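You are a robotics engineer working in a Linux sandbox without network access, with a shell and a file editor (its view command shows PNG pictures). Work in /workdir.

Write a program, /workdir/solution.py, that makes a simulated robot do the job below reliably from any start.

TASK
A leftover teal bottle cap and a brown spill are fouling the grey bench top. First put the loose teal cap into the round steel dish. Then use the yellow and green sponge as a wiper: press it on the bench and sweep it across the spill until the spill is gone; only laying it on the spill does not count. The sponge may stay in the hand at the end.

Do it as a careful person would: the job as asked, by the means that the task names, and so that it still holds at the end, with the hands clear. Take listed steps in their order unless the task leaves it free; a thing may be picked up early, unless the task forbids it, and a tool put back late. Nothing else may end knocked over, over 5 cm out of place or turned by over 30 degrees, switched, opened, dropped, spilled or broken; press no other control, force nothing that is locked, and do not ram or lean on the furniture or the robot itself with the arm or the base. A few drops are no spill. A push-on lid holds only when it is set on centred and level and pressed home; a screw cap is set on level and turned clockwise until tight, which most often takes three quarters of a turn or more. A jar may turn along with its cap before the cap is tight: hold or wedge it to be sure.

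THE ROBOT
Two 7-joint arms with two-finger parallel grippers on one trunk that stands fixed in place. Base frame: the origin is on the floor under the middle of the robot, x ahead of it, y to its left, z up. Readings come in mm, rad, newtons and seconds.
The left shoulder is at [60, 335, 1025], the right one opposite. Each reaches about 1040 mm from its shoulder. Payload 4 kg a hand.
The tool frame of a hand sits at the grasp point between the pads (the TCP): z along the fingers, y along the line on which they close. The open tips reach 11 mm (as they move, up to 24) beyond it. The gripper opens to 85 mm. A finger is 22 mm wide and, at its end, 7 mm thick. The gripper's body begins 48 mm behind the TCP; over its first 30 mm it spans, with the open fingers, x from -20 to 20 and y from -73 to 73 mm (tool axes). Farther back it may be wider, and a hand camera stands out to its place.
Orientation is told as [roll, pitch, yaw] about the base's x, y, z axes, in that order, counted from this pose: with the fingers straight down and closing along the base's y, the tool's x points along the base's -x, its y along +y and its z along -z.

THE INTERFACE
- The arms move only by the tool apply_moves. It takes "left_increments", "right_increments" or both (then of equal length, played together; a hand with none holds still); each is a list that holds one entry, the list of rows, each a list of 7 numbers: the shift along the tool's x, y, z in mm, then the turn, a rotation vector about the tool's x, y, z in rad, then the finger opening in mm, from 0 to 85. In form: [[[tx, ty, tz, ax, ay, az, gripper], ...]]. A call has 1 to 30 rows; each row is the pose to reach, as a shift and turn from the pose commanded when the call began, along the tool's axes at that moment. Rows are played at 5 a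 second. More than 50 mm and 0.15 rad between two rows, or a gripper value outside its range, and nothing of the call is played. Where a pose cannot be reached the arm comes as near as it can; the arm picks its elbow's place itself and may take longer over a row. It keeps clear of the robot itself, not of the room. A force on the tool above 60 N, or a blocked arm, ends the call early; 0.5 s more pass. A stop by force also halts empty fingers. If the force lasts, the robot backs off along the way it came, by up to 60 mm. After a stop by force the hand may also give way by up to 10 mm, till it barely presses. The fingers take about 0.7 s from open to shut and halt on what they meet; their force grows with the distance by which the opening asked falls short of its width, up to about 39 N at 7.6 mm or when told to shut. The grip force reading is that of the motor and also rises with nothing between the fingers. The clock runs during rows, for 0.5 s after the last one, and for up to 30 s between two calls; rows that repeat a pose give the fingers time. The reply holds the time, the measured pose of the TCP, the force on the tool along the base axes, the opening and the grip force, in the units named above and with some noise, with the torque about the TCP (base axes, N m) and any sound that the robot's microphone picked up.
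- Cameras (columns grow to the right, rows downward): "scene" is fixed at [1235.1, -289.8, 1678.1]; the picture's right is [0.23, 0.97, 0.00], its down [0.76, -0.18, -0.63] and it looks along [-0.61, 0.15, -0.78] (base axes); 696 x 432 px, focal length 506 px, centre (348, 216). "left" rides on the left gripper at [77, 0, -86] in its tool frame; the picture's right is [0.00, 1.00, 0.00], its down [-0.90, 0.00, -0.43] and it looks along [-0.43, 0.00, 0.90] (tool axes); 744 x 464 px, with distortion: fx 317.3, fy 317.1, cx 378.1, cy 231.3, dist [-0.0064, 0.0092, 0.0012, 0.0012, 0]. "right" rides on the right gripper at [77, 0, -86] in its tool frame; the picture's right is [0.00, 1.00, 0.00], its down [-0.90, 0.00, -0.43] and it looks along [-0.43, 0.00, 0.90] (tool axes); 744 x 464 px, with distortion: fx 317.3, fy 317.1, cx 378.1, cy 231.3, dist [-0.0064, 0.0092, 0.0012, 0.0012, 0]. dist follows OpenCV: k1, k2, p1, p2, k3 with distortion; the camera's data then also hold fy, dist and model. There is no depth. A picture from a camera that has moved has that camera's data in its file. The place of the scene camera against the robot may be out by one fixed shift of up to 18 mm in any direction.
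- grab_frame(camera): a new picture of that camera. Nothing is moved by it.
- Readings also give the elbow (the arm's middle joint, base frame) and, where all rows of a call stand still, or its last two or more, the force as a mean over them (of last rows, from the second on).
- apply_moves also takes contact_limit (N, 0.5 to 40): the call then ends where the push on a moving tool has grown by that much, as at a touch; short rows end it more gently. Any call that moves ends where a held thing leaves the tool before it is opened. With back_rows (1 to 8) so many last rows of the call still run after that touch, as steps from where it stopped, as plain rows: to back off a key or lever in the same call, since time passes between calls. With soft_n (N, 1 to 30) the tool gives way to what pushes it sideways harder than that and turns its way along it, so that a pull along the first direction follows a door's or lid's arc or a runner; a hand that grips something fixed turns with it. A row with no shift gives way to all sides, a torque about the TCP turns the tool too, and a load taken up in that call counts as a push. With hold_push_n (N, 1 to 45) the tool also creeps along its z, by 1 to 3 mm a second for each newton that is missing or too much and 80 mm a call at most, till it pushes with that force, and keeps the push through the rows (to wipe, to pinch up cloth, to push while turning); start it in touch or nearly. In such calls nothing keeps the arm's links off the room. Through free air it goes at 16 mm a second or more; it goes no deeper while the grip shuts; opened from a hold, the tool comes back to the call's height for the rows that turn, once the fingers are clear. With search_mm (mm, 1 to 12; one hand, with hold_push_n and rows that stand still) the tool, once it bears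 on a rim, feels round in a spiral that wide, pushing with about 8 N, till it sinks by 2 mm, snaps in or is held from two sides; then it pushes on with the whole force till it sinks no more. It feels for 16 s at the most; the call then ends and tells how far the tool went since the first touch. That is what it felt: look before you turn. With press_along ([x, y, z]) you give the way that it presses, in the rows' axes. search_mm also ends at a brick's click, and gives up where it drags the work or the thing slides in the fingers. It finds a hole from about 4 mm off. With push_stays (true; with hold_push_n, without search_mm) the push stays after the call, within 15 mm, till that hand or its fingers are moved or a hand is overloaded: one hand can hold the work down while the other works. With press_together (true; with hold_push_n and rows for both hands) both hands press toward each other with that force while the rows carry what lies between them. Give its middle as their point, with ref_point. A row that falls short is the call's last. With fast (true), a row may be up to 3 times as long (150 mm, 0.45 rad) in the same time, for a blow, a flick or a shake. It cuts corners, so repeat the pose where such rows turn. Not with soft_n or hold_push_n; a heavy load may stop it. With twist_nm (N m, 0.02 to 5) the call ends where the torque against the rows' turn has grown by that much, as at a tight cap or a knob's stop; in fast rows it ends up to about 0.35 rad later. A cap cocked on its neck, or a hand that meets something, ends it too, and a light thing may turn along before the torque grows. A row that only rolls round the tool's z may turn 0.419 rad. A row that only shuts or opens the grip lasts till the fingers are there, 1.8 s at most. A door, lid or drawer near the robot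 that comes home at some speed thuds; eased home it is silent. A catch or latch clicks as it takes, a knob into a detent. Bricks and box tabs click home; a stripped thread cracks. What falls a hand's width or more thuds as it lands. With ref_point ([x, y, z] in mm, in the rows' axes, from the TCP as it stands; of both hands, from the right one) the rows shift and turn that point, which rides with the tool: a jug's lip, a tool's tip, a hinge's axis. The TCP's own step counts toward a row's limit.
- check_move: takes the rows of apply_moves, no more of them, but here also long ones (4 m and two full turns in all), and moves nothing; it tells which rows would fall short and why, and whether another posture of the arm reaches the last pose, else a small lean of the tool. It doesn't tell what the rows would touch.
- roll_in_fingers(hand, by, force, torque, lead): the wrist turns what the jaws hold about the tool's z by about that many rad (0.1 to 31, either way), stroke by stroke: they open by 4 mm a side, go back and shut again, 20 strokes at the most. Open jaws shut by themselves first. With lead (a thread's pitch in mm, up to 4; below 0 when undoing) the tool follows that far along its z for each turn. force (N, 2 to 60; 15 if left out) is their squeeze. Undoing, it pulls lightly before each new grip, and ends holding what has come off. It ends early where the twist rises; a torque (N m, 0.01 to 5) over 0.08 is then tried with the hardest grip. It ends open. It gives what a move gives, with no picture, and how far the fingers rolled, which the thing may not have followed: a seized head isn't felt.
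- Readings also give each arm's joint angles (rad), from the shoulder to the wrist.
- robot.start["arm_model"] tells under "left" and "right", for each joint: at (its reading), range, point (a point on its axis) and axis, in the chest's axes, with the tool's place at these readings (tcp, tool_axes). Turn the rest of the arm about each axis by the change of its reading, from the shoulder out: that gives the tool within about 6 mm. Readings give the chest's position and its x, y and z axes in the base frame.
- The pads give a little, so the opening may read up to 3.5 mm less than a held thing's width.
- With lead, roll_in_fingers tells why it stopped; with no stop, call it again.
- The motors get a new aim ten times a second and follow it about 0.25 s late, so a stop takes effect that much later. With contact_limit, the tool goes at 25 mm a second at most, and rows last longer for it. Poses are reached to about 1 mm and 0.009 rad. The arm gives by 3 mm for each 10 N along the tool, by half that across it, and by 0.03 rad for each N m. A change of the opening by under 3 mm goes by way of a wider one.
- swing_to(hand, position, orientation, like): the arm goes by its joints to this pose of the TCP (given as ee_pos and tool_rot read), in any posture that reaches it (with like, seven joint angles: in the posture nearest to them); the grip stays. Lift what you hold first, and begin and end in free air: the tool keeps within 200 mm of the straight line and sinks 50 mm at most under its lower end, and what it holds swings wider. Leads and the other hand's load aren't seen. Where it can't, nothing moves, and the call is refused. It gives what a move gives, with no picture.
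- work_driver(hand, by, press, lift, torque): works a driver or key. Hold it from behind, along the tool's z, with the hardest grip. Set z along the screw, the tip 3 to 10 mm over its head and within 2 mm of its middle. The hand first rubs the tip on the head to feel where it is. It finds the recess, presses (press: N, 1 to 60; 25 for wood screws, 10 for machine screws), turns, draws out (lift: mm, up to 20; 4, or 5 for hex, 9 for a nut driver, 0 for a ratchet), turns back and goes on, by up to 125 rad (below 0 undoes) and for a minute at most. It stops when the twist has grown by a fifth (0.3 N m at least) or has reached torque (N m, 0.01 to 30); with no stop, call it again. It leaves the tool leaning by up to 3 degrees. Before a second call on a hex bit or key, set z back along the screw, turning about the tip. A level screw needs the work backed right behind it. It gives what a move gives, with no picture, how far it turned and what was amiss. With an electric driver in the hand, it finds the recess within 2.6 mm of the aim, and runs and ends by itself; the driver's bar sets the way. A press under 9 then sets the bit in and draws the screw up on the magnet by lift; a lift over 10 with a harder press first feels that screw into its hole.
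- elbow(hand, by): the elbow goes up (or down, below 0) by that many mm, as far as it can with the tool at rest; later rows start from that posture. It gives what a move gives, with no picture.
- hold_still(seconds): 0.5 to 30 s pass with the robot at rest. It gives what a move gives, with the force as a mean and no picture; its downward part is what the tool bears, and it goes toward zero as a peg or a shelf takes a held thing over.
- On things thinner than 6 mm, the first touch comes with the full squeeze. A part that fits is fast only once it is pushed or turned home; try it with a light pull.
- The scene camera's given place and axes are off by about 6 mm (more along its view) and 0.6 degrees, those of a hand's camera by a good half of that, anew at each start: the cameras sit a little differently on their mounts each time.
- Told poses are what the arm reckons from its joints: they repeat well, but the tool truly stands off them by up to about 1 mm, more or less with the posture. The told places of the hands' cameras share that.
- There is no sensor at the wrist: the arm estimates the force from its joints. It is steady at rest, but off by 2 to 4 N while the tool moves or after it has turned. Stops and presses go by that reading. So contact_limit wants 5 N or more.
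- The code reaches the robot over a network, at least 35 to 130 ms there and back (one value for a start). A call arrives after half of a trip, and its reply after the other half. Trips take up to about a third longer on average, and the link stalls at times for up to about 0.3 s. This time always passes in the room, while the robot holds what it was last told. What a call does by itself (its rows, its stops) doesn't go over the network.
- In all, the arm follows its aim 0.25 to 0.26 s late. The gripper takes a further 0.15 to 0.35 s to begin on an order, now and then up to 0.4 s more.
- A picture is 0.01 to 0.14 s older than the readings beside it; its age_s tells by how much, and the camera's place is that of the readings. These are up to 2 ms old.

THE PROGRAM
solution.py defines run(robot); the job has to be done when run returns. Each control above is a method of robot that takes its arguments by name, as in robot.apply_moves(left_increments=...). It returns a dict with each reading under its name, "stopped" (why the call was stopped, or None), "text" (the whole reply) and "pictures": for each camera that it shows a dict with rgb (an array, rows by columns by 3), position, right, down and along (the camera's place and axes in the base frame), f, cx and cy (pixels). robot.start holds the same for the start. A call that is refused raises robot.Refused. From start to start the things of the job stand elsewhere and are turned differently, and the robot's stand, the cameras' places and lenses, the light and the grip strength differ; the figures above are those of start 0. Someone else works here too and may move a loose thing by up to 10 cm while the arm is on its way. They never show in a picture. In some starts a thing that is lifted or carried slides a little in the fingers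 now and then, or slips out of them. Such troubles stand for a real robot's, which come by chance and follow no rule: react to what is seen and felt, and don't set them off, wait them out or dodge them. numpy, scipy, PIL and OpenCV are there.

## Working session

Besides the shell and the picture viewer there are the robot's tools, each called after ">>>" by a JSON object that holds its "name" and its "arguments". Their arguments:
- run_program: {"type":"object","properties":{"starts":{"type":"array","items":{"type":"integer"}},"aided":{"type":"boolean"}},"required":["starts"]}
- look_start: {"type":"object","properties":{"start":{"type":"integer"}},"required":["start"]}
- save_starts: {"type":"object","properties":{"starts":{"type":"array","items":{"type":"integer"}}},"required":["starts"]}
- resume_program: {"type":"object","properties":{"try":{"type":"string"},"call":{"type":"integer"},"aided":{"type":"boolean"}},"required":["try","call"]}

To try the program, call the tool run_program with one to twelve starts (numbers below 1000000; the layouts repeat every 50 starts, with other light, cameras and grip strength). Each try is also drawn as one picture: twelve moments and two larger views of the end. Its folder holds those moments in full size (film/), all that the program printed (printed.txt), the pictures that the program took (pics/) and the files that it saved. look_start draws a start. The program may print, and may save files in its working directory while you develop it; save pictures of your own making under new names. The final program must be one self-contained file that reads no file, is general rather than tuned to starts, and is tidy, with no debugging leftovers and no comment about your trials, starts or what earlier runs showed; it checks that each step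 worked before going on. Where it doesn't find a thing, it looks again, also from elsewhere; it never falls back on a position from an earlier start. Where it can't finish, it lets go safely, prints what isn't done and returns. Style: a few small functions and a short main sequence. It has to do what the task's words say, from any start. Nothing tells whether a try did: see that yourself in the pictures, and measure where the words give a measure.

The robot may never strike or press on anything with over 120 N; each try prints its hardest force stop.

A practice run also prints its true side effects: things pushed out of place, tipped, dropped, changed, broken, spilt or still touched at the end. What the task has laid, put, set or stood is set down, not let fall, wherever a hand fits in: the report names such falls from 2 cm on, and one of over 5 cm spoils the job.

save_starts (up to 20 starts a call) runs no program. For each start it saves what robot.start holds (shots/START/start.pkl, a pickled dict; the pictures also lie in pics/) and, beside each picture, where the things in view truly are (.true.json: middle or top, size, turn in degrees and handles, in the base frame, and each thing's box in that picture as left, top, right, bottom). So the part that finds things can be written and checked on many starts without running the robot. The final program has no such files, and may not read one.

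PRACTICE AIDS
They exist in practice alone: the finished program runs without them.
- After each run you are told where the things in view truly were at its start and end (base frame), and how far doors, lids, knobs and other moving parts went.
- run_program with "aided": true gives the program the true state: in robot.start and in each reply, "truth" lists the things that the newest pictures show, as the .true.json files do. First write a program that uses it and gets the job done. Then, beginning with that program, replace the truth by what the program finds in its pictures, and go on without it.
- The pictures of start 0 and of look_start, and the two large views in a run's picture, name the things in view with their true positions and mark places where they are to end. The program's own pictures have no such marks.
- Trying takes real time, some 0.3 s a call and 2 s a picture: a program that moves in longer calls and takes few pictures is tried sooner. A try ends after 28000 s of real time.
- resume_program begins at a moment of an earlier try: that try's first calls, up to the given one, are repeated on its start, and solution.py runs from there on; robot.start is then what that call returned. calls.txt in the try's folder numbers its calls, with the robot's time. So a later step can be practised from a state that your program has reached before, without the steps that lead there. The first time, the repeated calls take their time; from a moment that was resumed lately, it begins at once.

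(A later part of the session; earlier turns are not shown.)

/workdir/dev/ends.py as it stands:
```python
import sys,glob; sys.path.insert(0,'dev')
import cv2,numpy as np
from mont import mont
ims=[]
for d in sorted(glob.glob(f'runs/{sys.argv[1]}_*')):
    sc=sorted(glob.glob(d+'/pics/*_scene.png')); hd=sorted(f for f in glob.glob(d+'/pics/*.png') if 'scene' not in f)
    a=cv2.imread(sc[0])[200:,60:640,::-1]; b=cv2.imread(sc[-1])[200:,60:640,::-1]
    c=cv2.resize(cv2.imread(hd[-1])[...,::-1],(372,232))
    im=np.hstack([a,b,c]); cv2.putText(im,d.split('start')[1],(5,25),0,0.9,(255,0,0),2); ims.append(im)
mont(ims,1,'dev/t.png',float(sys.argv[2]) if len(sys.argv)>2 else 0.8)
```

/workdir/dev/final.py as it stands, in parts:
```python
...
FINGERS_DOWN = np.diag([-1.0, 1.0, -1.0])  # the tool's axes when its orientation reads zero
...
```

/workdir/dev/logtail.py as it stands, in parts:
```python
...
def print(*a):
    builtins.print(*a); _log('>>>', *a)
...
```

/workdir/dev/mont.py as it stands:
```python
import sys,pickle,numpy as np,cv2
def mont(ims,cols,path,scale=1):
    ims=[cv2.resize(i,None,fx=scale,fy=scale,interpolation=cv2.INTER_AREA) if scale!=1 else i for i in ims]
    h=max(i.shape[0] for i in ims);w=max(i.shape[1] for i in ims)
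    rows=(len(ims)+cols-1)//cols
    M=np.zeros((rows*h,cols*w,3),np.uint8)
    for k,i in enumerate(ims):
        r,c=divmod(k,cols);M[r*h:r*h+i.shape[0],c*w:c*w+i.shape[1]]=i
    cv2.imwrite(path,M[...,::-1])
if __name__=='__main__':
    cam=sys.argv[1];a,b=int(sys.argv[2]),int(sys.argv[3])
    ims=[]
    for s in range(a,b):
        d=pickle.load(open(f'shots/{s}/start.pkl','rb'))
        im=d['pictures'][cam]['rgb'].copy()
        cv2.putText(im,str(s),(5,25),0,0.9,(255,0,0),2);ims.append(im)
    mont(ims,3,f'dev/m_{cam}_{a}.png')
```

View /workdir/dev/t.png

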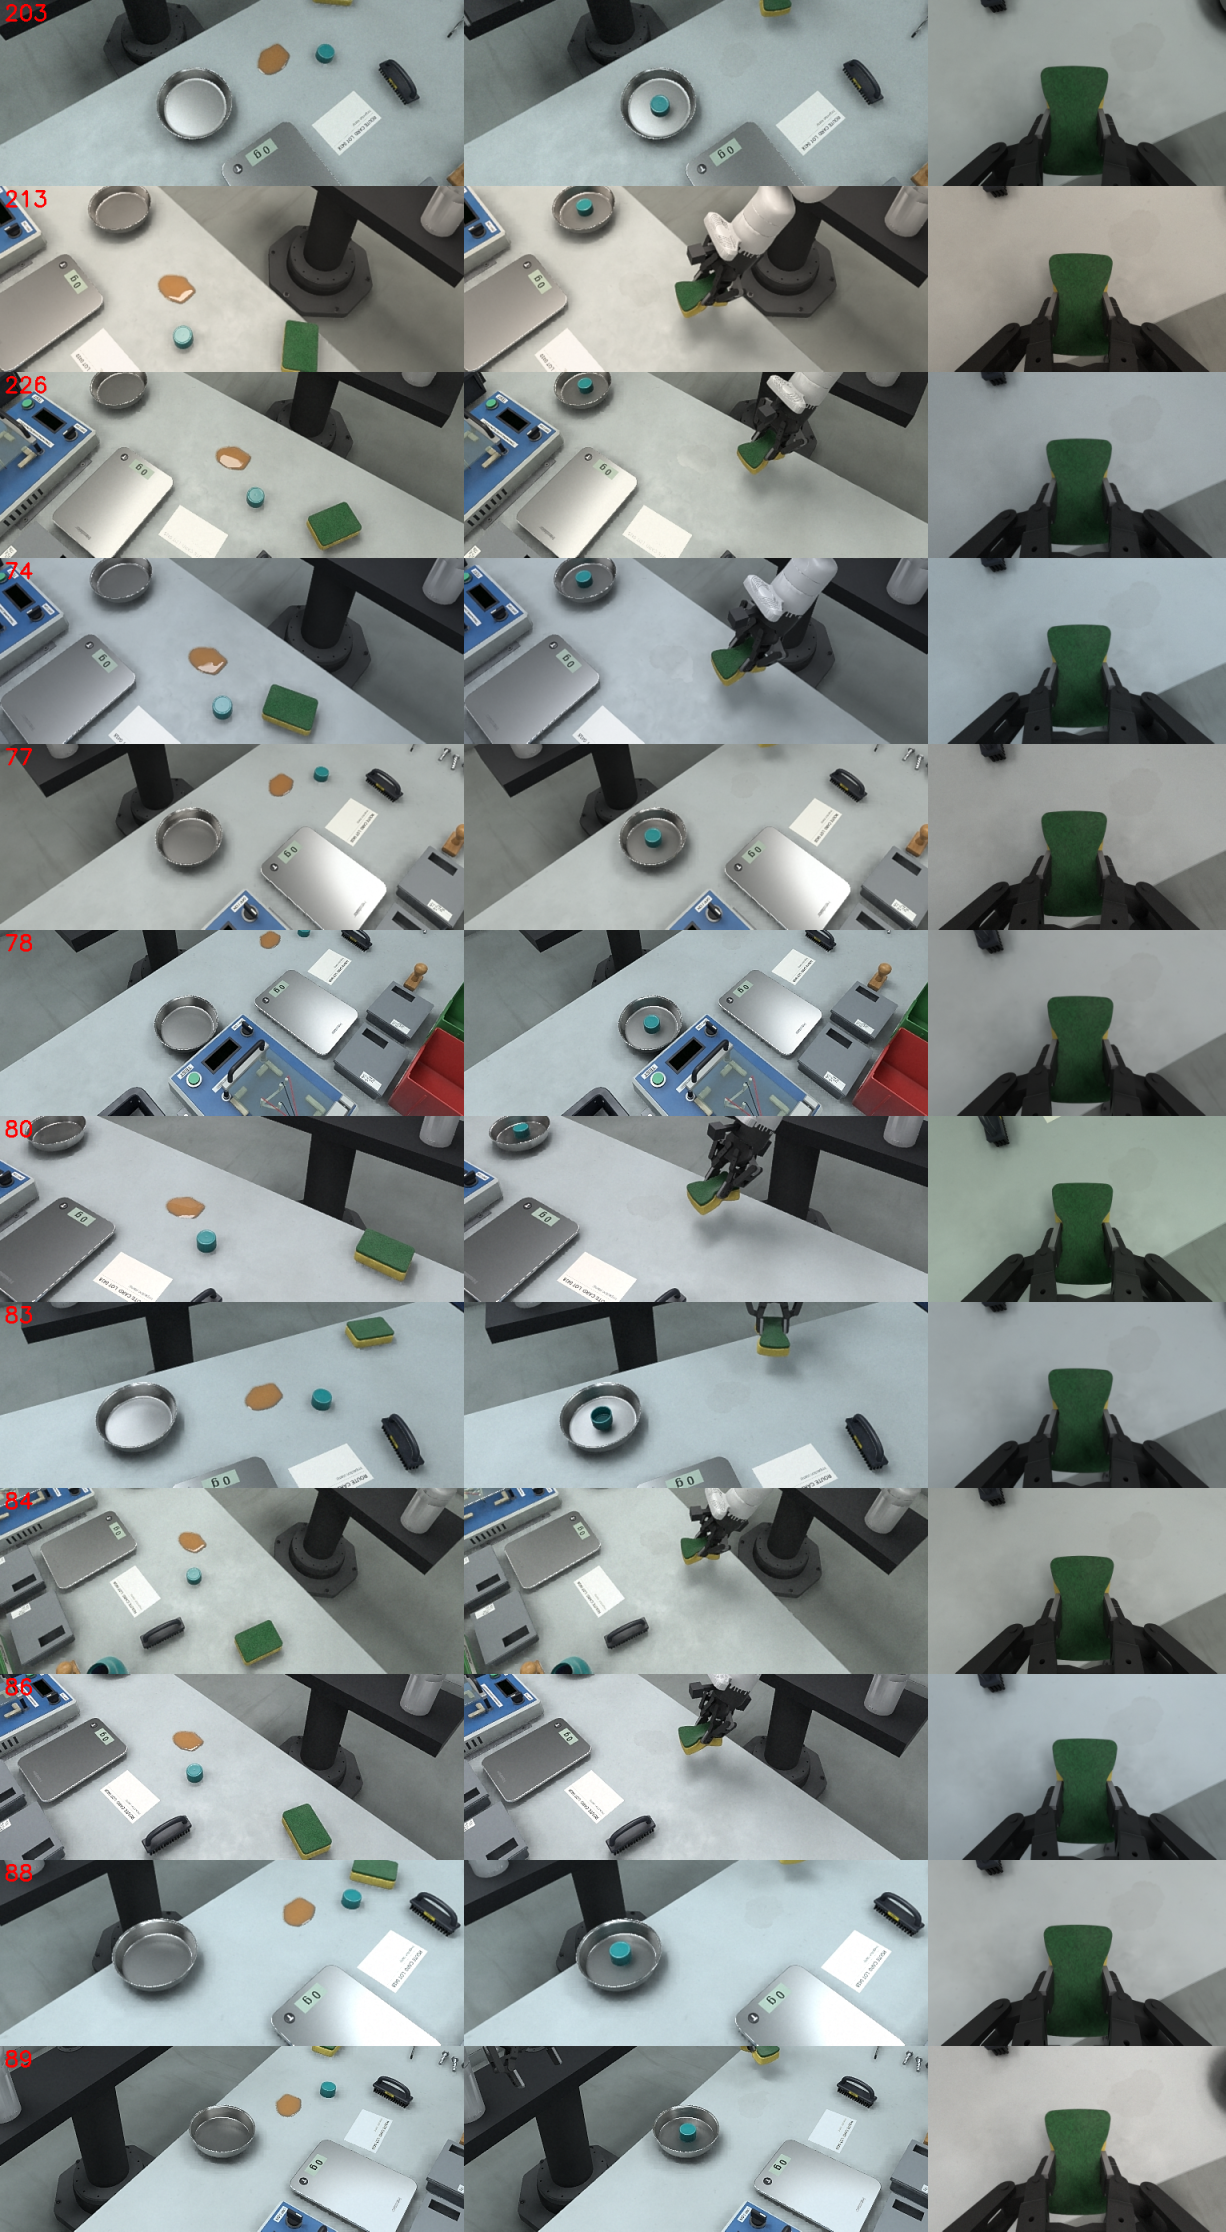

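View /workdir/runs/015_start83/film.png

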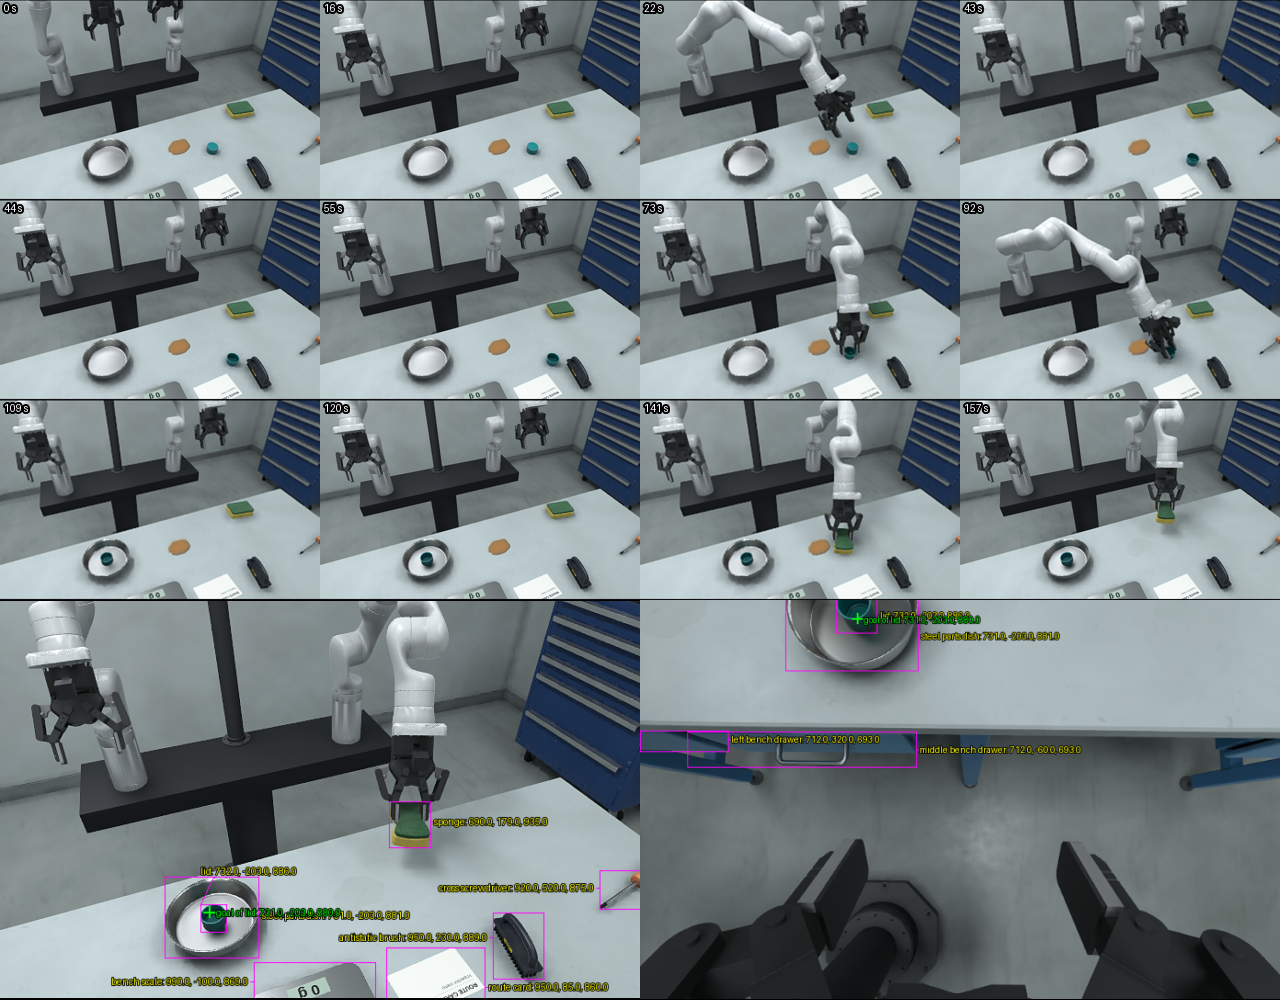

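>>> {"name": "run_program", "arguments": {"starts": [40,41,42,43,44,45,46,47,48,49]}}

```text
start 40: the program ran to its end; ended at 91 s after 50 calls; force stops 0; side effects: none; picture: runs/016_start40/film.png
truly, at the start (base frame, mm): lid middle [810.0, 150.0, 872.0], turned -90.0 degrees; steel parts dish middle [715.0, -216.0, 881.0], turned 149.0 degrees; sponge middle [672.0, 218.0, 876.0]
truly, at the end (base frame, mm): lid middle [718.0, -216.0, 886.0], turned -113.0 degrees; steel parts dish middle [715.0, -216.0, 881.0], turned 149.0 degrees; sponge middle [687.0, 178.0, 933.0]; antistatic brush middle [950.0, 230.0, 889.0], turned -10.0 degrees; left bench drawer middle [712.0, 320.0, 693.0], slid to 0.0 (shut 0.0, open 220.0); route card middle [950.0, 85.0, 860.0], turned -87.0 degrees; middle bench drawer middle [712.0, -60.0, 693.0], slid to 0.0 (shut 0.0, open 220.0); bench scale tare button middle [904.0, -155.0, 879.0], slid to -0.0 (shut 0.0, open 2.0); bench scale middle [990.0, -100.0, 869.0], turned -90.0 degrees; cross screwdriver middle [920.0, 520.0, 875.0], turned -80.0 degrees
truly, parts that move: bench scale tare button slides from 0 (shut) to 2 (open) mm: -0 at the start, -0 to -0 on the way, -0 at the end; middle bench drawer slides from 0 (shut) to 220 (open) mm: 0 at the start, 0 to 0 on the way, 0 at the end; left bench drawer slides from 0 (shut) to 220 (open) mm: 0 at the start, 0 to 0 on the way, 0 at the end; tester power switch turns from 0 (shut) to 90 (open) degrees: 0 at the start, 0 to 0 on the way, 0 at the end
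Done: the cap lies in the dish and the spill is gone.

start 41: the program ran to its end; ended at 91 s after 48 calls; force stops 0; side effects: none; picture: runs/016_start41/film.png
truly, at the start (base frame, mm): lid middle [860.0, 150.0, 872.0], turned -90.0 degrees; steel parts dish middle [847.0, -350.0, 881.0], turned 134.0 degrees; sponge middle [748.0, 474.0, 876.0]
truly, at the end (base frame, mm): lid middle [850.0, -349.0, 886.0], turned -123.0 degrees; steel parts dish middle [847.0, -350.0, 881.0], turned 134.0 degrees; sponge middle [734.0, 178.0, 936.0]; antistatic brush middle [1000.0, 230.0, 889.0], turned -10.0 degrees; left bench drawer middle [762.0, 320.0, 693.0], slid to 0.0 (shut 0.0, open 220.0); route card middle [1000.0, 85.0, 860.0], turned -87.0 degrees; middle bench drawer middle [762.0, -60.0, 693.0], slid to 0.0 (shut 0.0, open 220.0); bench scale tare button middle [954.0, -155.0, 879.0], slid to -0.0 (shut 0.0, open 2.0); bench scale middle [1040.0, -100.0, 869.0], turned -90.0 degrees; cross screwdriver middle [970.0, 520.0, 875.0], turned -80.0 degrees
truly, parts that move: bench scale tare button slides from 0 (shut) to 2 (open) mm: -0 at the start, -0 to -0 on the way, -0 at the end; middle bench drawer slides from 0 (shut) to 220 (open) mm: 0 at the start, 0 to 0 on the way, 0 at the end; left bench drawer slides from 0 (shut) to 220 (open) mm: 0 at the start, 0 to 0 on the way, 0 at the end; tester power switch turns from 0 (shut) to 90 (open) degrees: 0 at the start, 0 to 0 on the way, 0 at the end; green test button slides from 0 (shut) to 4 (open) mm: -0 at the start, -0 to -0 on the way, -0 at the end; tester lid turns from 0 (shut) to 100 (open) degrees: 0 at the start, 0 to 0 on the way, 0 at the end
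Done: the cap lies in the dish and the spill is gone.

start 42: the program ran to its end; ended at 103 s after 56 calls; force stops 0; side effects: none; picture: runs/016_start42/film.png
truly, at the start (base frame, mm): lid middle [760.0, 100.0, 872.0], turned -90.0 degrees; steel parts dish middle [769.0, -413.0, 881.0], turned 166.0 degrees; sponge middle [602.0, 276.0, 876.0]
truly, at the end (base frame, mm): lid middle [768.0, -413.0, 886.0], turned -129.0 degrees; steel parts dish middle [769.0, -413.0, 881.0], turned 166.0 degrees; sponge middle [650.0, 133.0, 933.0]; antistatic brush middle [900.0, 180.0, 889.0], turned -10.0 degrees; route card middle [900.0, 35.0, 860.0], turned -87.0 degrees; left bench drawer middle [662.0, 270.0, 693.0], slid to 0.0 (shut 0.0, open 220.0); middle bench drawer middle [662.0, -110.0, 693.0], slid to 0.0 (shut 0.0, open 220.0); bench scale tare button middle [854.0, -205.0, 879.0], slid to -0.0 (shut 0.0, open 2.0); cross screwdriver middle [870.0, 470.0, 875.0], turned -80.0 degrees; bench scale middle [940.0, -150.0, 869.0], turned -90.0 degrees; bolt middle [960.0, 425.0, 869.0], turned -90.0 degrees
truly, parts that move: left bench drawer slides from 0 (shut) to 220 (open) mm: 0 at the start, 0 to 0 on the way, 0 at the end; middle bench drawer slides from 0 (shut) to 220 (open) mm: 0 at the start, 0 to 0 on the way, 0 at the end; bench scale tare button slides from 0 (shut) to 2 (open) mm: -0 at the start, -0 to -0 on the way, -0 at the end; tester power switch turns from 0 (shut) to 90 (open) degrees: 0 at the start, 0 to 0 on the way, 0 at the end; green test button slides from 0 (shut) to 4 (open) mm: -0 at the start, -0 to -0 on the way, -0 at the end; sprung test probes slides from 0 (shut) to 5 (open)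 mm: -0 at the start, -0 to -0 on the way, -0 at the end; tester lid turns from 0 (shut) to 100 (open) degrees: 0 at the start, 0 to 0 on the way, 0 at the end
Done: the cap lies in the dish and the spill is gone.

start 43: the program ran to its end; ended at 137 s after 77 calls; force stops 0; side effects: none; picture: runs/016_start43/film.png
truly, at the start (base frame, mm): lid middle [810.0, 100.0, 872.0], turned -90.0 degrees; steel parts dish middle [710.0, -353.0, 881.0], turned -56.0 degrees; sponge middle [655.0, 236.0, 876.0]
truly, at the end (base frame, mm): lid middle [709.0, -356.0, 886.0], turned -130.0 degrees; steel parts dish middle [710.0, -353.0, 881.0], turned -56.0 degrees; sponge middle [697.0, 136.0, 934.0]; antistatic brush middle [950.0, 180.0, 889.0], turned -10.0 degrees; left bench drawer middle [712.0, 270.0, 693.0], slid to 0.0 (shut 0.0, open 220.0); middle bench drawer middle [712.0, -110.0, 693.0], slid to 0.0 (shut 0.0, open 220.0); bench scale middle [990.0, -150.0, 869.0], turned -90.0 degrees
truly, parts that move: middle bench drawer slides from 0 (shut) to 220 (open) mm: 0 at the start, 0 to 0 on the way, 0 at the end; bench scale tare button slides from 0 (shut) to 2 (open) mm: -0 at the start, -0 to -0 on the way, -0 at the end; left bench drawer slides from 0 (shut) to 220 (open) mm: 0 at the start, 0 to 0 on the way, 0 at the end; tester power switch turns from 0 (shut) to 90 (open) degrees: 0 at the start, 0 to 0 on the way, 0 at the end; green test button slides from 0 (shut) to 4 (open) mm: -0 at the start, -0 to -0 on the way, -0 at the end
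Setback in put_cap_in_dish: it slipped out of the fingers
Setback in put_cap_in_dish: it slipped out of the fingers
Setback in put_cap_in_dish: stopped in row 1 (right hand): the held thing left the tool; the commanded pose is now the measured one
Done: the cap lies in the dish and the spill is gone.

start 44: the program ran to its end; ended at 96 s after 54 calls; force stops 0; side effects: none; picture: runs/016_start44/film.png
truly, at the start (base frame, mm): lid middle [860.0, 100.0, 872.0], turned -90.0 degrees; steel parts dish middle [802.0, -223.0, 881.0], turned -129.0 degrees; sponge middle [803.0, 471.0, 876.0]
truly, at the end (base frame, mm): lid middle [805.0, -224.0, 886.0], turned -110.0 degrees; steel parts dish middle [802.0, -223.0, 881.0], turned -129.0 degrees; sponge middle [744.0, 134.0, 933.0]; antistatic brush middle [1000.0, 180.0, 889.0], turned -10.0 degrees; left bench drawer middle [762.0, 270.0, 693.0], slid to 0.0 (shut 0.0, open 220.0); route card middle [1000.0, 35.0, 860.0], turned -87.0 degrees; middle bench drawer middle [762.0, -110.0, 693.0], slid to 0.0 (shut 0.0, open 220.0); bench scale tare button middle [954.0, -205.0, 879.0], slid to -0.0 (shut 0.0, open 2.0); cross screwdriver middle [970.0, 470.0, 875.0], turned -80.0 degrees; bench scale middle [1040.0, -150.0, 869.0], turned -90.0 degrees; bolt middle [1060.0, 425.0, 869.0], turned -90.0 degrees
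truly, parts that move: bench scale tare button slides from 0 (shut) to 2 (open) mm: -0 at the start, -0 to -0 on the way, -0 at the end; middle bench drawer slides from 0 (shut) to 220 (open) mm: 0 at the start, 0 to 0 on the way, 0 at the end; left bench drawer slides from 0 (shut) to 220 (open) mm: 0 at the start, 0 to 0 on the way, 0 at the end; tester power switch turns from 0 (shut) to 90 (open) degrees: 0 at the start, 0 to 0 on the way, 0 at the end; green test button slides from 0 (shut) to 4 (open) mm: -0 at the start, -0 to -0 on the way, -0 at the end; sprung test probes slides from 0 (shut) to 5 (open) mm: -0 at the start, -0 to -0 on the way, -0 at the end; tester lid turns from 0 (shut) to 100 (open) degrees: 0 at the start, 0 to 0 on the way, 0 at the end
Done: the cap lies in the dish and the spill is gone.

start 45: the program ran to its end; ended at 107 s after 56 calls; force stops 0; side effects: none; picture: runs/016_start45/film.png
truly, at the start (base frame, mm): lid middle [860.0, 100.0, 872.0], turned -90.0 degrees; steel parts dish middle [724.0, -163.0, 881.0], turned 23.0 degrees; sponge middle [695.0, 303.0, 876.0]
truly, at the end (base frame, mm): lid middle [722.0, -164.0, 886.0], turned -104.0 degrees; steel parts dish middle [724.0, -163.0, 881.0], turned 23.0 degrees; sponge middle [742.0, 133.0, 935.0]; antistatic brush middle [1000.0, 180.0, 889.0], turned -10.0 degrees; left bench drawer middle [762.0, 270.0, 693.0], slid to 0.0 (shut 0.0, open 220.0); middle bench drawer middle [762.0, -110.0, 693.0], slid to 0.0 (shut 0.0, open 220.0); bench scale tare button middle [954.0, -205.0, 879.0], slid to -0.0 (shut 0.0, open 2.0); bench scale middle [1040.0, -150.0, 869.0], turned -90.0 degrees
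truly, parts that move: middle bench drawer slides from 0 (shut) to 220 (open) mm: 0 at the start, 0 to 0 on the way, 0 at the end; left bench drawer slides from 0 (shut) to 220 (open) mm: 0 at the start, 0 to 0 on the way, 0 at the end; bench scale tare button slides from 0 (shut) to 2 (open) mm: -0 at the start, -0 to -0 on the way, -0 at the end; tester power switch turns from 0 (shut) to 90 (open) degrees: 0 at the start, 0 to 0 on the way, 0 at the end
Done: the cap lies in the dish and the spill is gone.

start 46: the program ran to its end; ended at 104 s after 59 calls; force stops 0; side effects: none; picture: runs/016_start46/film.png
truly, at the start (base frame, mm): lid middle [760.0, 100.0, 872.0], turned -90.0 degrees; steel parts dish middle [712.0, -219.0, 881.0], turned 80.0 degrees; sponge middle [603.0, 116.0, 876.0]
truly, at the end (base frame, mm): lid middle [713.0, -217.0, 886.0], turned -112.0 degrees; steel parts dish middle [712.0, -219.0, 881.0], turned 80.0 degrees; sponge middle [654.0, 135.0, 935.0]; antistatic brush middle [900.0, 180.0, 889.0], turned -10.0 degrees; route card middle [900.0, 35.0, 860.0], turned -87.0 degrees; left bench drawer middle [662.0, 270.0, 693.0], slid to 0.0 (shut 0.0, open 220.0); middle bench drawer middle [662.0, -110.0, 693.0], slid to 0.0 (shut 0.0, open 220.0); bench scale tare button middle [854.0, -205.0, 879.0], slid to -0.0 (shut 0.0, open 2.0); cross screwdriver middle [870.0, 470.0, 875.0], turned -80.0 degrees; bench scale middle [940.0, -150.0, 869.0], turned -90.0 degrees
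truly, parts that move: left bench drawer slides from 0 (shut) to 220 (open) mm: 0 at the start, 0 to 0 on the way, 0 at the end; middle bench drawer slides from 0 (shut) to 220 (open) mm: 0 at the start, 0 to 0 on the way, 0 at the end; bench scale tare button slides from 0 (shut) to 2 (open) mm: -0 at the start, -0 to -0 on the way, -0 at the end; tester power switch turns from 0 (shut) to 90 (open) degrees: 0 at the start, 0 to 0 on the way, 0 at the end
Done: the cap lies in the dish and the spill is gone.

start 47: the program ran to its end; ended at 139 s after 77 calls; force stops 1, the hardest at 60 N; side effects: none; picture: runs/016_start47/film.png
truly, at the start (base frame, mm): lid middle [810.0, 100.0, 872.0], turned -90.0 degrees; steel parts dish middle [784.0, -441.0, 881.0], turned 78.0 degrees; sponge middle [844.0, 235.0, 876.0]
truly, at the end (base frame, mm): lid middle [782.0, -442.0, 886.0], turned -31.0 degrees; steel parts dish middle [784.0, -441.0, 881.0], turned 78.0 degrees; sponge middle [698.0, 130.0, 939.0]; antistatic brush middle [950.0, 180.0, 889.0], turned -10.0 degrees; route card middle [950.0, 35.0, 860.0], turned -87.0 degrees; left bench drawer middle [712.0, 270.0, 693.0], slid to 0.0 (shut 0.0, open 220.0); middle bench drawer middle [712.0, -110.0, 693.0], slid to 0.0 (shut 0.0, open 220.0); bench scale tare button middle [904.0, -205.0, 879.0], slid to -0.0 (shut 0.0, open 2.0); bench scale middle [990.0, -150.0, 869.0], turned -90.0 degrees; bench cleaner bottle middle [1101.0, 272.0, 984.0], turned -63.0 degrees
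truly, parts that move: bench scale tare button slides from 0 (shut) to 2 (open) mm: -0 at the start, -0 to -0 on the way, -0 at the end; middle bench drawer slides from 0 (shut) to 220 (open) mm: 0 at the start, 0 to 0 on the way, 0 at the end; left bench drawer slides from 0 (shut) to 220 (open) mm: 0 at the start, 0 to 0 on the way, 0 at the end; tester power switch turns from 0 (shut) to 90 (open) degrees: 0 at the start, 0 to 0 on the way, 0 at the end; green test button slides from 0 (shut) to 4 (open) mm: -0 at the start, -0 to -0 on the way, -0 at the end; sprung test probes slides from 0 (shut) to 5 (open) mm: -0 at the start, -0 to -0 on the way, -0 at the end; tester lid turns from 0 (shut) to 100 (open) degrees: 0 at the start, 0 to 0 on the way, 0 at the end
Setback in put_cap_in_dish: it slipped out of the fingers
Setback in wipe_spill: stopped in row 21 (left hand): the force on the tool passed its limit at 60 N (the readings are from after the stop); the commanded pose is now the measured one
Done: the cap lies in the dish and the spill is gone.

start 48: the program ran to its end; ended at 93 s after 52 calls; force stops 0; side effects: none; picture: runs/016_start48/film.png
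truly, at the start (base frame, mm): lid middle [760.0, 100.0, 872.0], turned -90.0 degrees; steel parts dish middle [749.0, -353.0, 881.0], turned -42.0 degrees; sponge middle [674.0, 323.0, 876.0]
truly, at the end (base frame, mm): lid middle [748.0, -355.0, 886.0], turned -124.0 degrees; steel parts dish middle [749.0, -353.0, 881.0], turned -42.0 degrees; sponge middle [652.0, 139.0, 934.0]; antistatic brush middle [900.0, 180.0, 889.0], turned -10.0 degrees; left bench drawer middle [662.0, 270.0, 693.0], slid to 0.0 (shut 0.0, open 220.0); route card middle [900.0, 35.0, 860.0], turned -87.0 degrees; middle bench drawer middle [662.0, -110.0, 693.0], slid to 0.0 (shut 0.0, open 220.0); bench scale tare button middle [854.0, -205.0, 879.0], slid to -0.0 (shut 0.0, open 2.0); bench scale middle [940.0, -150.0, 869.0], turned -90.0 degrees
truly, parts that move: left bench drawer slides from 0 (shut) to 220 (open) mm: 0 at the start, 0 to 0 on the way, 0 at the end; bench scale tare button slides from 0 (shut) to 2 (open) mm: -0 at the start, -0 to -0 on the way, -0 at the end; middle bench drawer slides from 0 (shut) to 220 (open) mm: 0 at the start, 0 to 0 on the way, 0 at the end; tester power switch turns from 0 (shut) to 90 (open) degrees: 0 at the start, 0 to 0 on the way, 0 at the end; green test button slides from 0 (shut) to 4 (open) mm: -0 at the start, -0 to -0 on the way, -0 at the end; sprung test probes slides from 0 (shut) to 5 (open) mm: -0 at the start, -0 to -0 on the way, -0 at the end; tester lid turns from 0 (shut) to 100 (open) degrees: 0 at the start, 0 to 0 on the way, 0 at the end
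Done: the cap lies in the dish and the spill is gone.

start 49: the program ran to its end; ended at 95 s after 56 calls; force stops 0; side effects: none; picture: runs/016_start49/film.png
truly, at the start (base frame, mm): lid middle [760.0, 100.0, 872.0], turned -90.0 degrees; steel parts dish middle [771.0, -452.0, 881.0], turned -158.0 degrees; sponge middle [764.0, 280.0, 876.0]
truly, at the end (base frame, mm): lid middle [774.0, -452.0, 886.0], turned -131.0 degrees; steel parts dish middle [771.0, -452.0, 881.0], turned -158.0 degrees; sponge middle [650.0, 134.0, 935.0]; antistatic brush middle [900.0, 180.0, 889.0], turned -10.0 degrees; route card middle [900.0, 35.0, 860.0], turned -87.0 degrees; left bench drawer middle [662.0, 270.0, 693.0], slid to 0.0 (shut 0.0, open 220.0); middle bench drawer middle [662.0, -110.0, 693.0], slid to 0.0 (shut 0.0, open 220.0); bench scale tare button middle [854.0, -205.0, 879.0], slid to -0.0 (shut 0.0, open 2.0); cross screwdriver middle [870.0, 470.0, 875.0], turned -80.0 degrees; bench scale middle [940.0, -150.0, 869.0], turned -90.0 degrees; bolt middle [960.0, 425.0, 869.0], turned -90.0 degrees
truly, parts that move: left bench drawer slides from 0 (shut) to 220 (open) mm: 0 at the start, 0 to 0 on the way, 0 at the end; middle bench drawer slides from 0 (shut) to 220 (open) mm: 0 at the start, 0 to 0 on the way, 0 at the end; bench scale tare button slides from 0 (shut) to 2 (open) mm: -0 at the start, -0 to -0 on the way, -0 at the end; tester power switch turns from 0 (shut) to 90 (open) degrees: 0 at the start, 0 to 0 on the way, 0 at the end; green test button slides from 0 (shut) to 4 (open) mm: -0 at the start, -0 to -0 on the way, -0 at the end; sprung test probes slides from 0 (shut) to 5 (open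) mm: -0 at the start, -0 to -0 on the way, -0 at the end; tester lid turns from 0 (shut) to 100 (open) degrees: 0 at the start, 0 to 0 on the way, 0 at the end
Done: the cap lies in the dish and the spill is gone.
```

```bash
cd /workdir && python dev/ends.py 016 && echo ok; tail -32 runs/016_start47/calls.txt; ls runs/016_start47/pics | grep png
```

```text
ok
46 79.2 s apply_moves
47 79.3 s grab_frame
48 79.6 s grab_frame
49 81.1 s apply_moves
50 84.4 s apply_moves
51 84.5 s grab_frame
52 87.7 s apply_moves
53 87.8 s grab_frame
54 89.0 s apply_moves
55 89.1 s grab_frame
56 90.7 s apply_moves
57 93.4 s apply_moves
58 94.2 s apply_moves
59 96.9 s apply_moves
60 99.0 s apply_moves
61 101.6 s apply_moves
62 102.5 s apply_moves
63 105.4 s apply_moves
64 111.5 s apply_moves
65 116.3 s apply_moves
66 117.5 s apply_moves
67 118.9 s apply_moves
68 119.9 s apply_moves
69 122.8 s apply_moves
70 128.4 s apply_moves
71 134.0 s apply_moves
72 135.4 s apply_moves
73 136.7 s apply_moves
74 136.8 s grab_frame
75 138.4 s apply_moves
76 138.5 s grab_frame
77 138.9 s grab_frame
000_left.png
000_right.png
000_scene.png
005_scene.png
006_scene.png
007_scene.png
009_right.png
012_right.png
025_scene.png
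026_scene.png
027_scene.png
029_right.png
033_right.png
042_right.png
049_right.png
050_right.png
054_scene.png
056_left.png
058_left.png
059_left.png
063_scene.png
065_left.png
067_left.png
093_left.png
095_left.png
096_scene.png
```

View /workdir/dev/t.png

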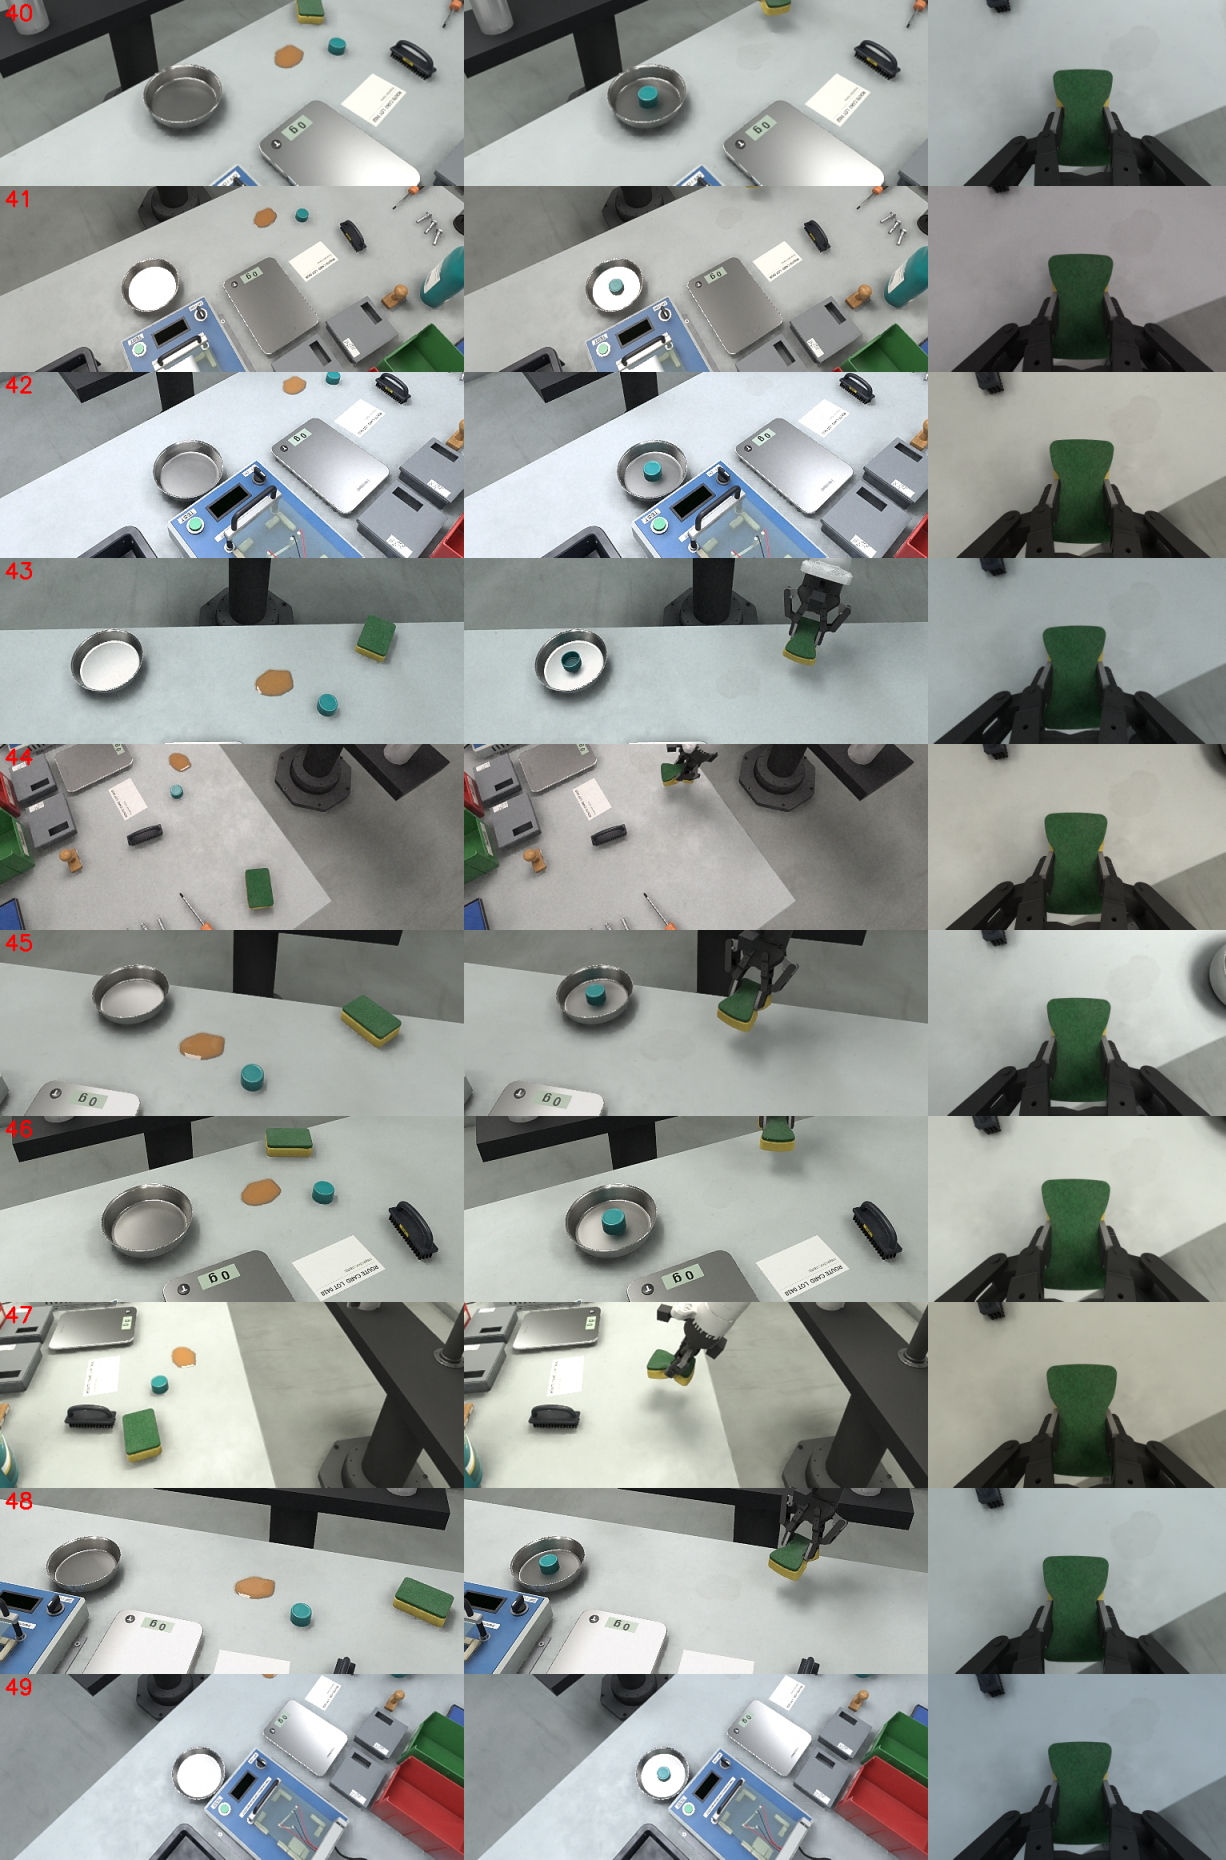

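View /workdir/runs/016_start47/film.png

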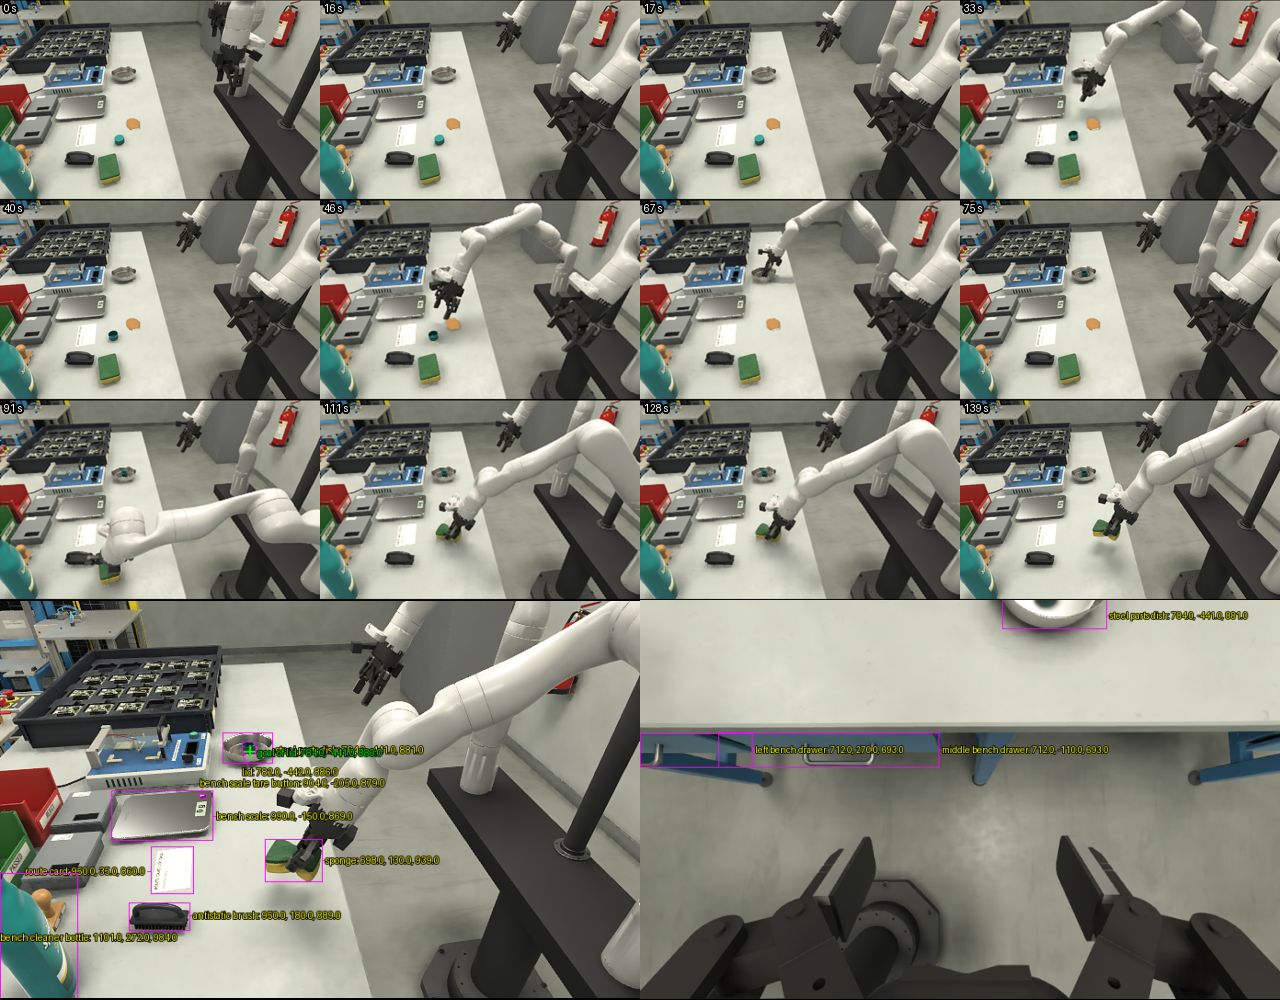

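```bash
cd /workdir && cp solution.py dev/final_v4_passed.py && cat dev/mk.sh && sh dev/mk.sh && wc -l solution.py
```

```text
#!/bin/sh
cd /workdir; cat dev/final.py dev/logtail.py "$@" > solution.py
554 solution.py
```

>>> {"name": "run_program", "arguments": {"starts": [47], "aided": true}}

```text
start 47: the program ran to its end; ended at 151 s after 87 calls; force stops 0; side effects: none; picture: runs/017_start47/film.png
truly, at the start (base frame, mm): lid middle [810.0, 100.0, 872.0], turned -90.0 degrees; steel parts dish middle [784.0, -441.0, 881.0], turned 78.0 degrees; sponge middle [844.0, 235.0, 876.0]
truly, at the end (base frame, mm): lid middle [782.0, -441.0, 886.0], turned -110.0 degrees; steel parts dish middle [784.0, -441.0, 881.0], turned 78.0 degrees; sponge middle [697.0, 131.0, 936.0]; antistatic brush middle [950.0, 180.0, 889.0], turned -10.0 degrees; left bench drawer middle [712.0, 270.0, 693.0], slid to 0.0 (shut 0.0, open 220.0); route card middle [950.0, 35.0, 860.0], turned -87.0 degrees; middle bench drawer middle [712.0, -110.0, 693.0], slid to 0.0 (shut 0.0, open 220.0); bench scale tare button middle [904.0, -205.0, 879.0], slid to -0.0 (shut 0.0, open 2.0); bench scale middle [990.0, -150.0, 869.0], turned -90.0 degrees; bench cleaner bottle middle [1101.0, 272.0, 984.0], turned -63.0 degrees
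truly, parts that move: bench scale tare button slides from 0 (shut) to 2 (open) mm: -0 at the start, -0 to -0 on the way, -0 at the end; middle bench drawer slides from 0 (shut) to 220 (open) mm: 0 at the start, 0 to 0 on the way, 0 at the end; left bench drawer slides from 0 (shut) to 220 (open) mm: 0 at the start, 0 to 0 on the way, 0 at the end; tester power switch turns from 0 (shut) to 90 (open) degrees: 0 at the start, 0 to 0 on the way, 0 at the end; green test button slides from 0 (shut) to 4 (open) mm: -0 at the start, -0 to -0 on the way, -0 at the end; sprung test probes slides from 0 (shut) to 5 (open) mm: -0 at the start, -0 to -0 on the way, -0 at the end; tester lid turns from 0 (shut) to 100 (open) degrees: 0 at the start, 0 to 0 on the way, 0 at the end
Setback in put_cap_in_dish: it slipped out of the fingers
Setback in put_cap_in_dish: it slipped out of the fingers
Done: the cap lies in the dish and the spill is gone.
```

```bash
cd /workdir && tail -n 36 runs/017_start47/log.txt | cut -c1-260; cmp dev/final.py dev/final_v4_passed.py && echo same
```

```text
    find_spill ([756.7, -30.0], 0, 0)
#60 t105.3 l [714.7, -8.4, 955.9] az-28 tilt30 F[3.6, -2.3, -2.9] w85.3 f0.0 q[0.3, 0.8, -0.3, 1.2, 0.3, 0.7, -0.2] 
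#61 pic left
    find_spill ([751.0, -4.2], 0, 0)
#62 t106.5 l [707.9, 15.9, 955.3] az-26 tilt30 F[1.1, -2.6, -1.1] w85.3 f0.0 q[0.3, 0.7, -0.3, 1.2, 0.3, 0.7, -0.2] 
#63 pic left
    find_spill ([752.0, -3.7], 0, 0)
#64 pic left
#65 t108.3 l [708.9, 17.1, 956.1] az-26 tilt30 F[1.3, -2.1, -0.9] w85.3 f0.1 q[0.3, 0.7, -0.3, 1.2, 0.3, 0.7, -0.2] 
#66 t112.2 l [462.9, 334.1, 1079.1] az0 tilt30 F[2.8, -2.9, -3.0] w85.3 f0.0 q[-0.2, -0.1, -0.1, 2.0, -0.1, 0.7, 0.1] 
#67 pic scene
    find_sponge ([852.1, 213.5], 101, 68)
#68 t115.6 l [804.3, 227.3, 955.3] az-87 tilt33 F[1.1, -3.2, -2.2] w85.3 f0.0 q[-0.2, 1.0, -0.4, 0.8, -0.2, 1.1, 1.5] 
#69 pic left
    find_sponge ([845.8, 235.4], 100, 76)
#70 t117.6 l [791.7, 249.8, 955.0] az-88 tilt36 F[3.3, -1.9, -3.2] w85.3 f0.1 q[-0.3, 1.0, -0.4, 0.8, -0.2, 1.1, 1.6] 
#71 pic left
    find_sponge ([846.0, 232.9], 99, 78)
#72 t120.1 l [841.8, 243.5, 921.6] az-89 tilt39 F[2.0, -1.2, -2.8] w85.3 f0.0 q[-0.2, 1.2, -0.4, 0.4, -0.2, 1.3, 1.6] 
#73 t122.7 l [842.1, 243.0, 885.3] az-89 tilt39 F[0.0, -1.8, 2.2] w85.3 f0.1 q[-0.2, 1.2, -0.4, 0.5, -0.2, 1.2, 1.6] ['cont'] TOUCH
#74 t124.2 l [841.9, 242.8, 889.9] az-89 tilt39 F[1.0, -2.0, 0.6] w85.3 f0.0 q[-0.2, 1.2, -0.4, 0.5, -0.2, 1.2, 1.6] 
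#75 t127.0 l [842.4, 243.3, 893.0] az-89 tilt39 F[1.1, -2.3, 3.1] w39.7 f5.8 q[-0.2, 1.2, -0.4, 0.5, -0.2, 1.2, 1.6]  TRUE spong [848.0, 234.0, 877.0] 
#76 t128.4 l [841.4, 242.3, 952.9] az-89 tilt39 F[-0.3, -1.3, 1.4] w39.7 f6.2 q[-0.2, 1.2, -0.4, 0.3, -0.2, 1.4, 1.6]  TRUE spong [848.0, 232.0, 933.0] 
#77 t131.0 l [761.8, 84.1, 956.6] az-26 tilt37 F[0.1, -2.1, 2.0] w39.7 f6.6 q[0.3, 0.7, 0.0, 1.3, -0.3, 0.5, 0.4]  TRUE spong [772.0, 80.0, 936.0] 
#78 t132.0 l [762.4, 83.0, 927.1] az-26 tilt37 F[1.4, -1.7, 0.8] w39.7 f6.2 q[0.3, 0.8, 0.0, 1.3, -0.3, 0.4, 0.4]  TRUE spong [773.0, 80.0, 906.0] 
#79 t134.7 l [763.1, 82.8, 894.0] az-26 tilt37 F[1.2, -1.1, 2.1] w40.0 f7.7 q[0.3, 0.8, 0.0, 1.4, -0.3, 0.3, 0.4] ['cont'] TOUCH TRUE spong [773.0, 79.0, 878.0] 
#80 t140.3 l [761.0, 78.3, 885.0] az-26 tilt38 F[-0.8, -5.3, 7.5] w40.9 f8.9 q[0.3, 0.8, -0.0, 1.4, -0.3, 0.3, 0.4] ['hold'] TRUE spong [771.0, 72.0, 876.0] 
#81 t145.9 l [794.4, 67.3, 884.8] az-26 tilt37 F[-3.4, -4.8, 8.7] w40.3 f8.5 q[0.3, 0.9, 0.0, 1.2, -0.2, 0.4, 0.3] ['hold'] TRUE spong [804.0, 61.0, 876.0] 
#82 t147.3 l [794.8, 72.1, 947.1] az-26 tilt36 F[0.0, -1.7, -2.7] w40.0 f7.5 q[0.3, 0.8, 0.0, 1.1, -0.2, 0.6, 0.3]  TRUE spong [805.0, 68.0, 929.0] 
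#83 t148.5 l [758.2, 132.5, 956.5] az-26 tilt37 F[0.0, -0.4, -1.6] w40.0 f6.2 q[0.2, 0.7, -0.1, 1.4, -0.2, 0.5, 0.4]  TRUE spong [769.0, 128.0, 938.0] 
#84 pic left TRUE spong [769.0, 128.0, 937.0] 
#85 t150.2 l [685.8, 135.5, 955.2] az-26 tilt37 F[-0.4, 1.0, -1.8] w40.0 f6.3 q[0.2, 0.5, -0.1, 1.7, -0.3, 0.3, 0.4]  TRUE spong [697.0, 131.0, 936.0] 
#86 pic left TRUE spong [697.0, 131.0, 937.0] 
#87 pic scene TRUE spong [697.0, 131.0, 936.0] 
    find_dish ([790.5, -471.5], 0, 0)
>>> Done: the cap lies in the dish and the spill is gone.
same
```

```bash
cd /workdir && cat > dev/probe.py <<'EOF'


def run(robot):
    s = robot.start
    R = Rotation.from_euler('xyz', s['left_tool_rot']).as_matrix() @ FINGERS_DOWN
    print('t', s['time'], s['left_ee_pos'], 'az', round(np.degrees(np.arctan2(R[1,0],R[0,0])),1), 'tilt', round(np.degrees(np.arccos(-R[2,2])),1), 'yz', R[2,1].round(3),
          'F', s['left_ft_force'], 'T', s['left_torque'], 'w', s['left_width'], s['left_finger_force'], 'q', s['left_joint angles'], s['left_elbow'], s.get('stopped'))
    for c in ('left', 'scene'):
        r = robot.grab_frame(camera=c)
    print([t for t in r.get('truth', []) if t['name'] == 'sponge'])
EOF
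cat dev/final.py dev/probe.py > solution.py
```

```text
(no output)
```

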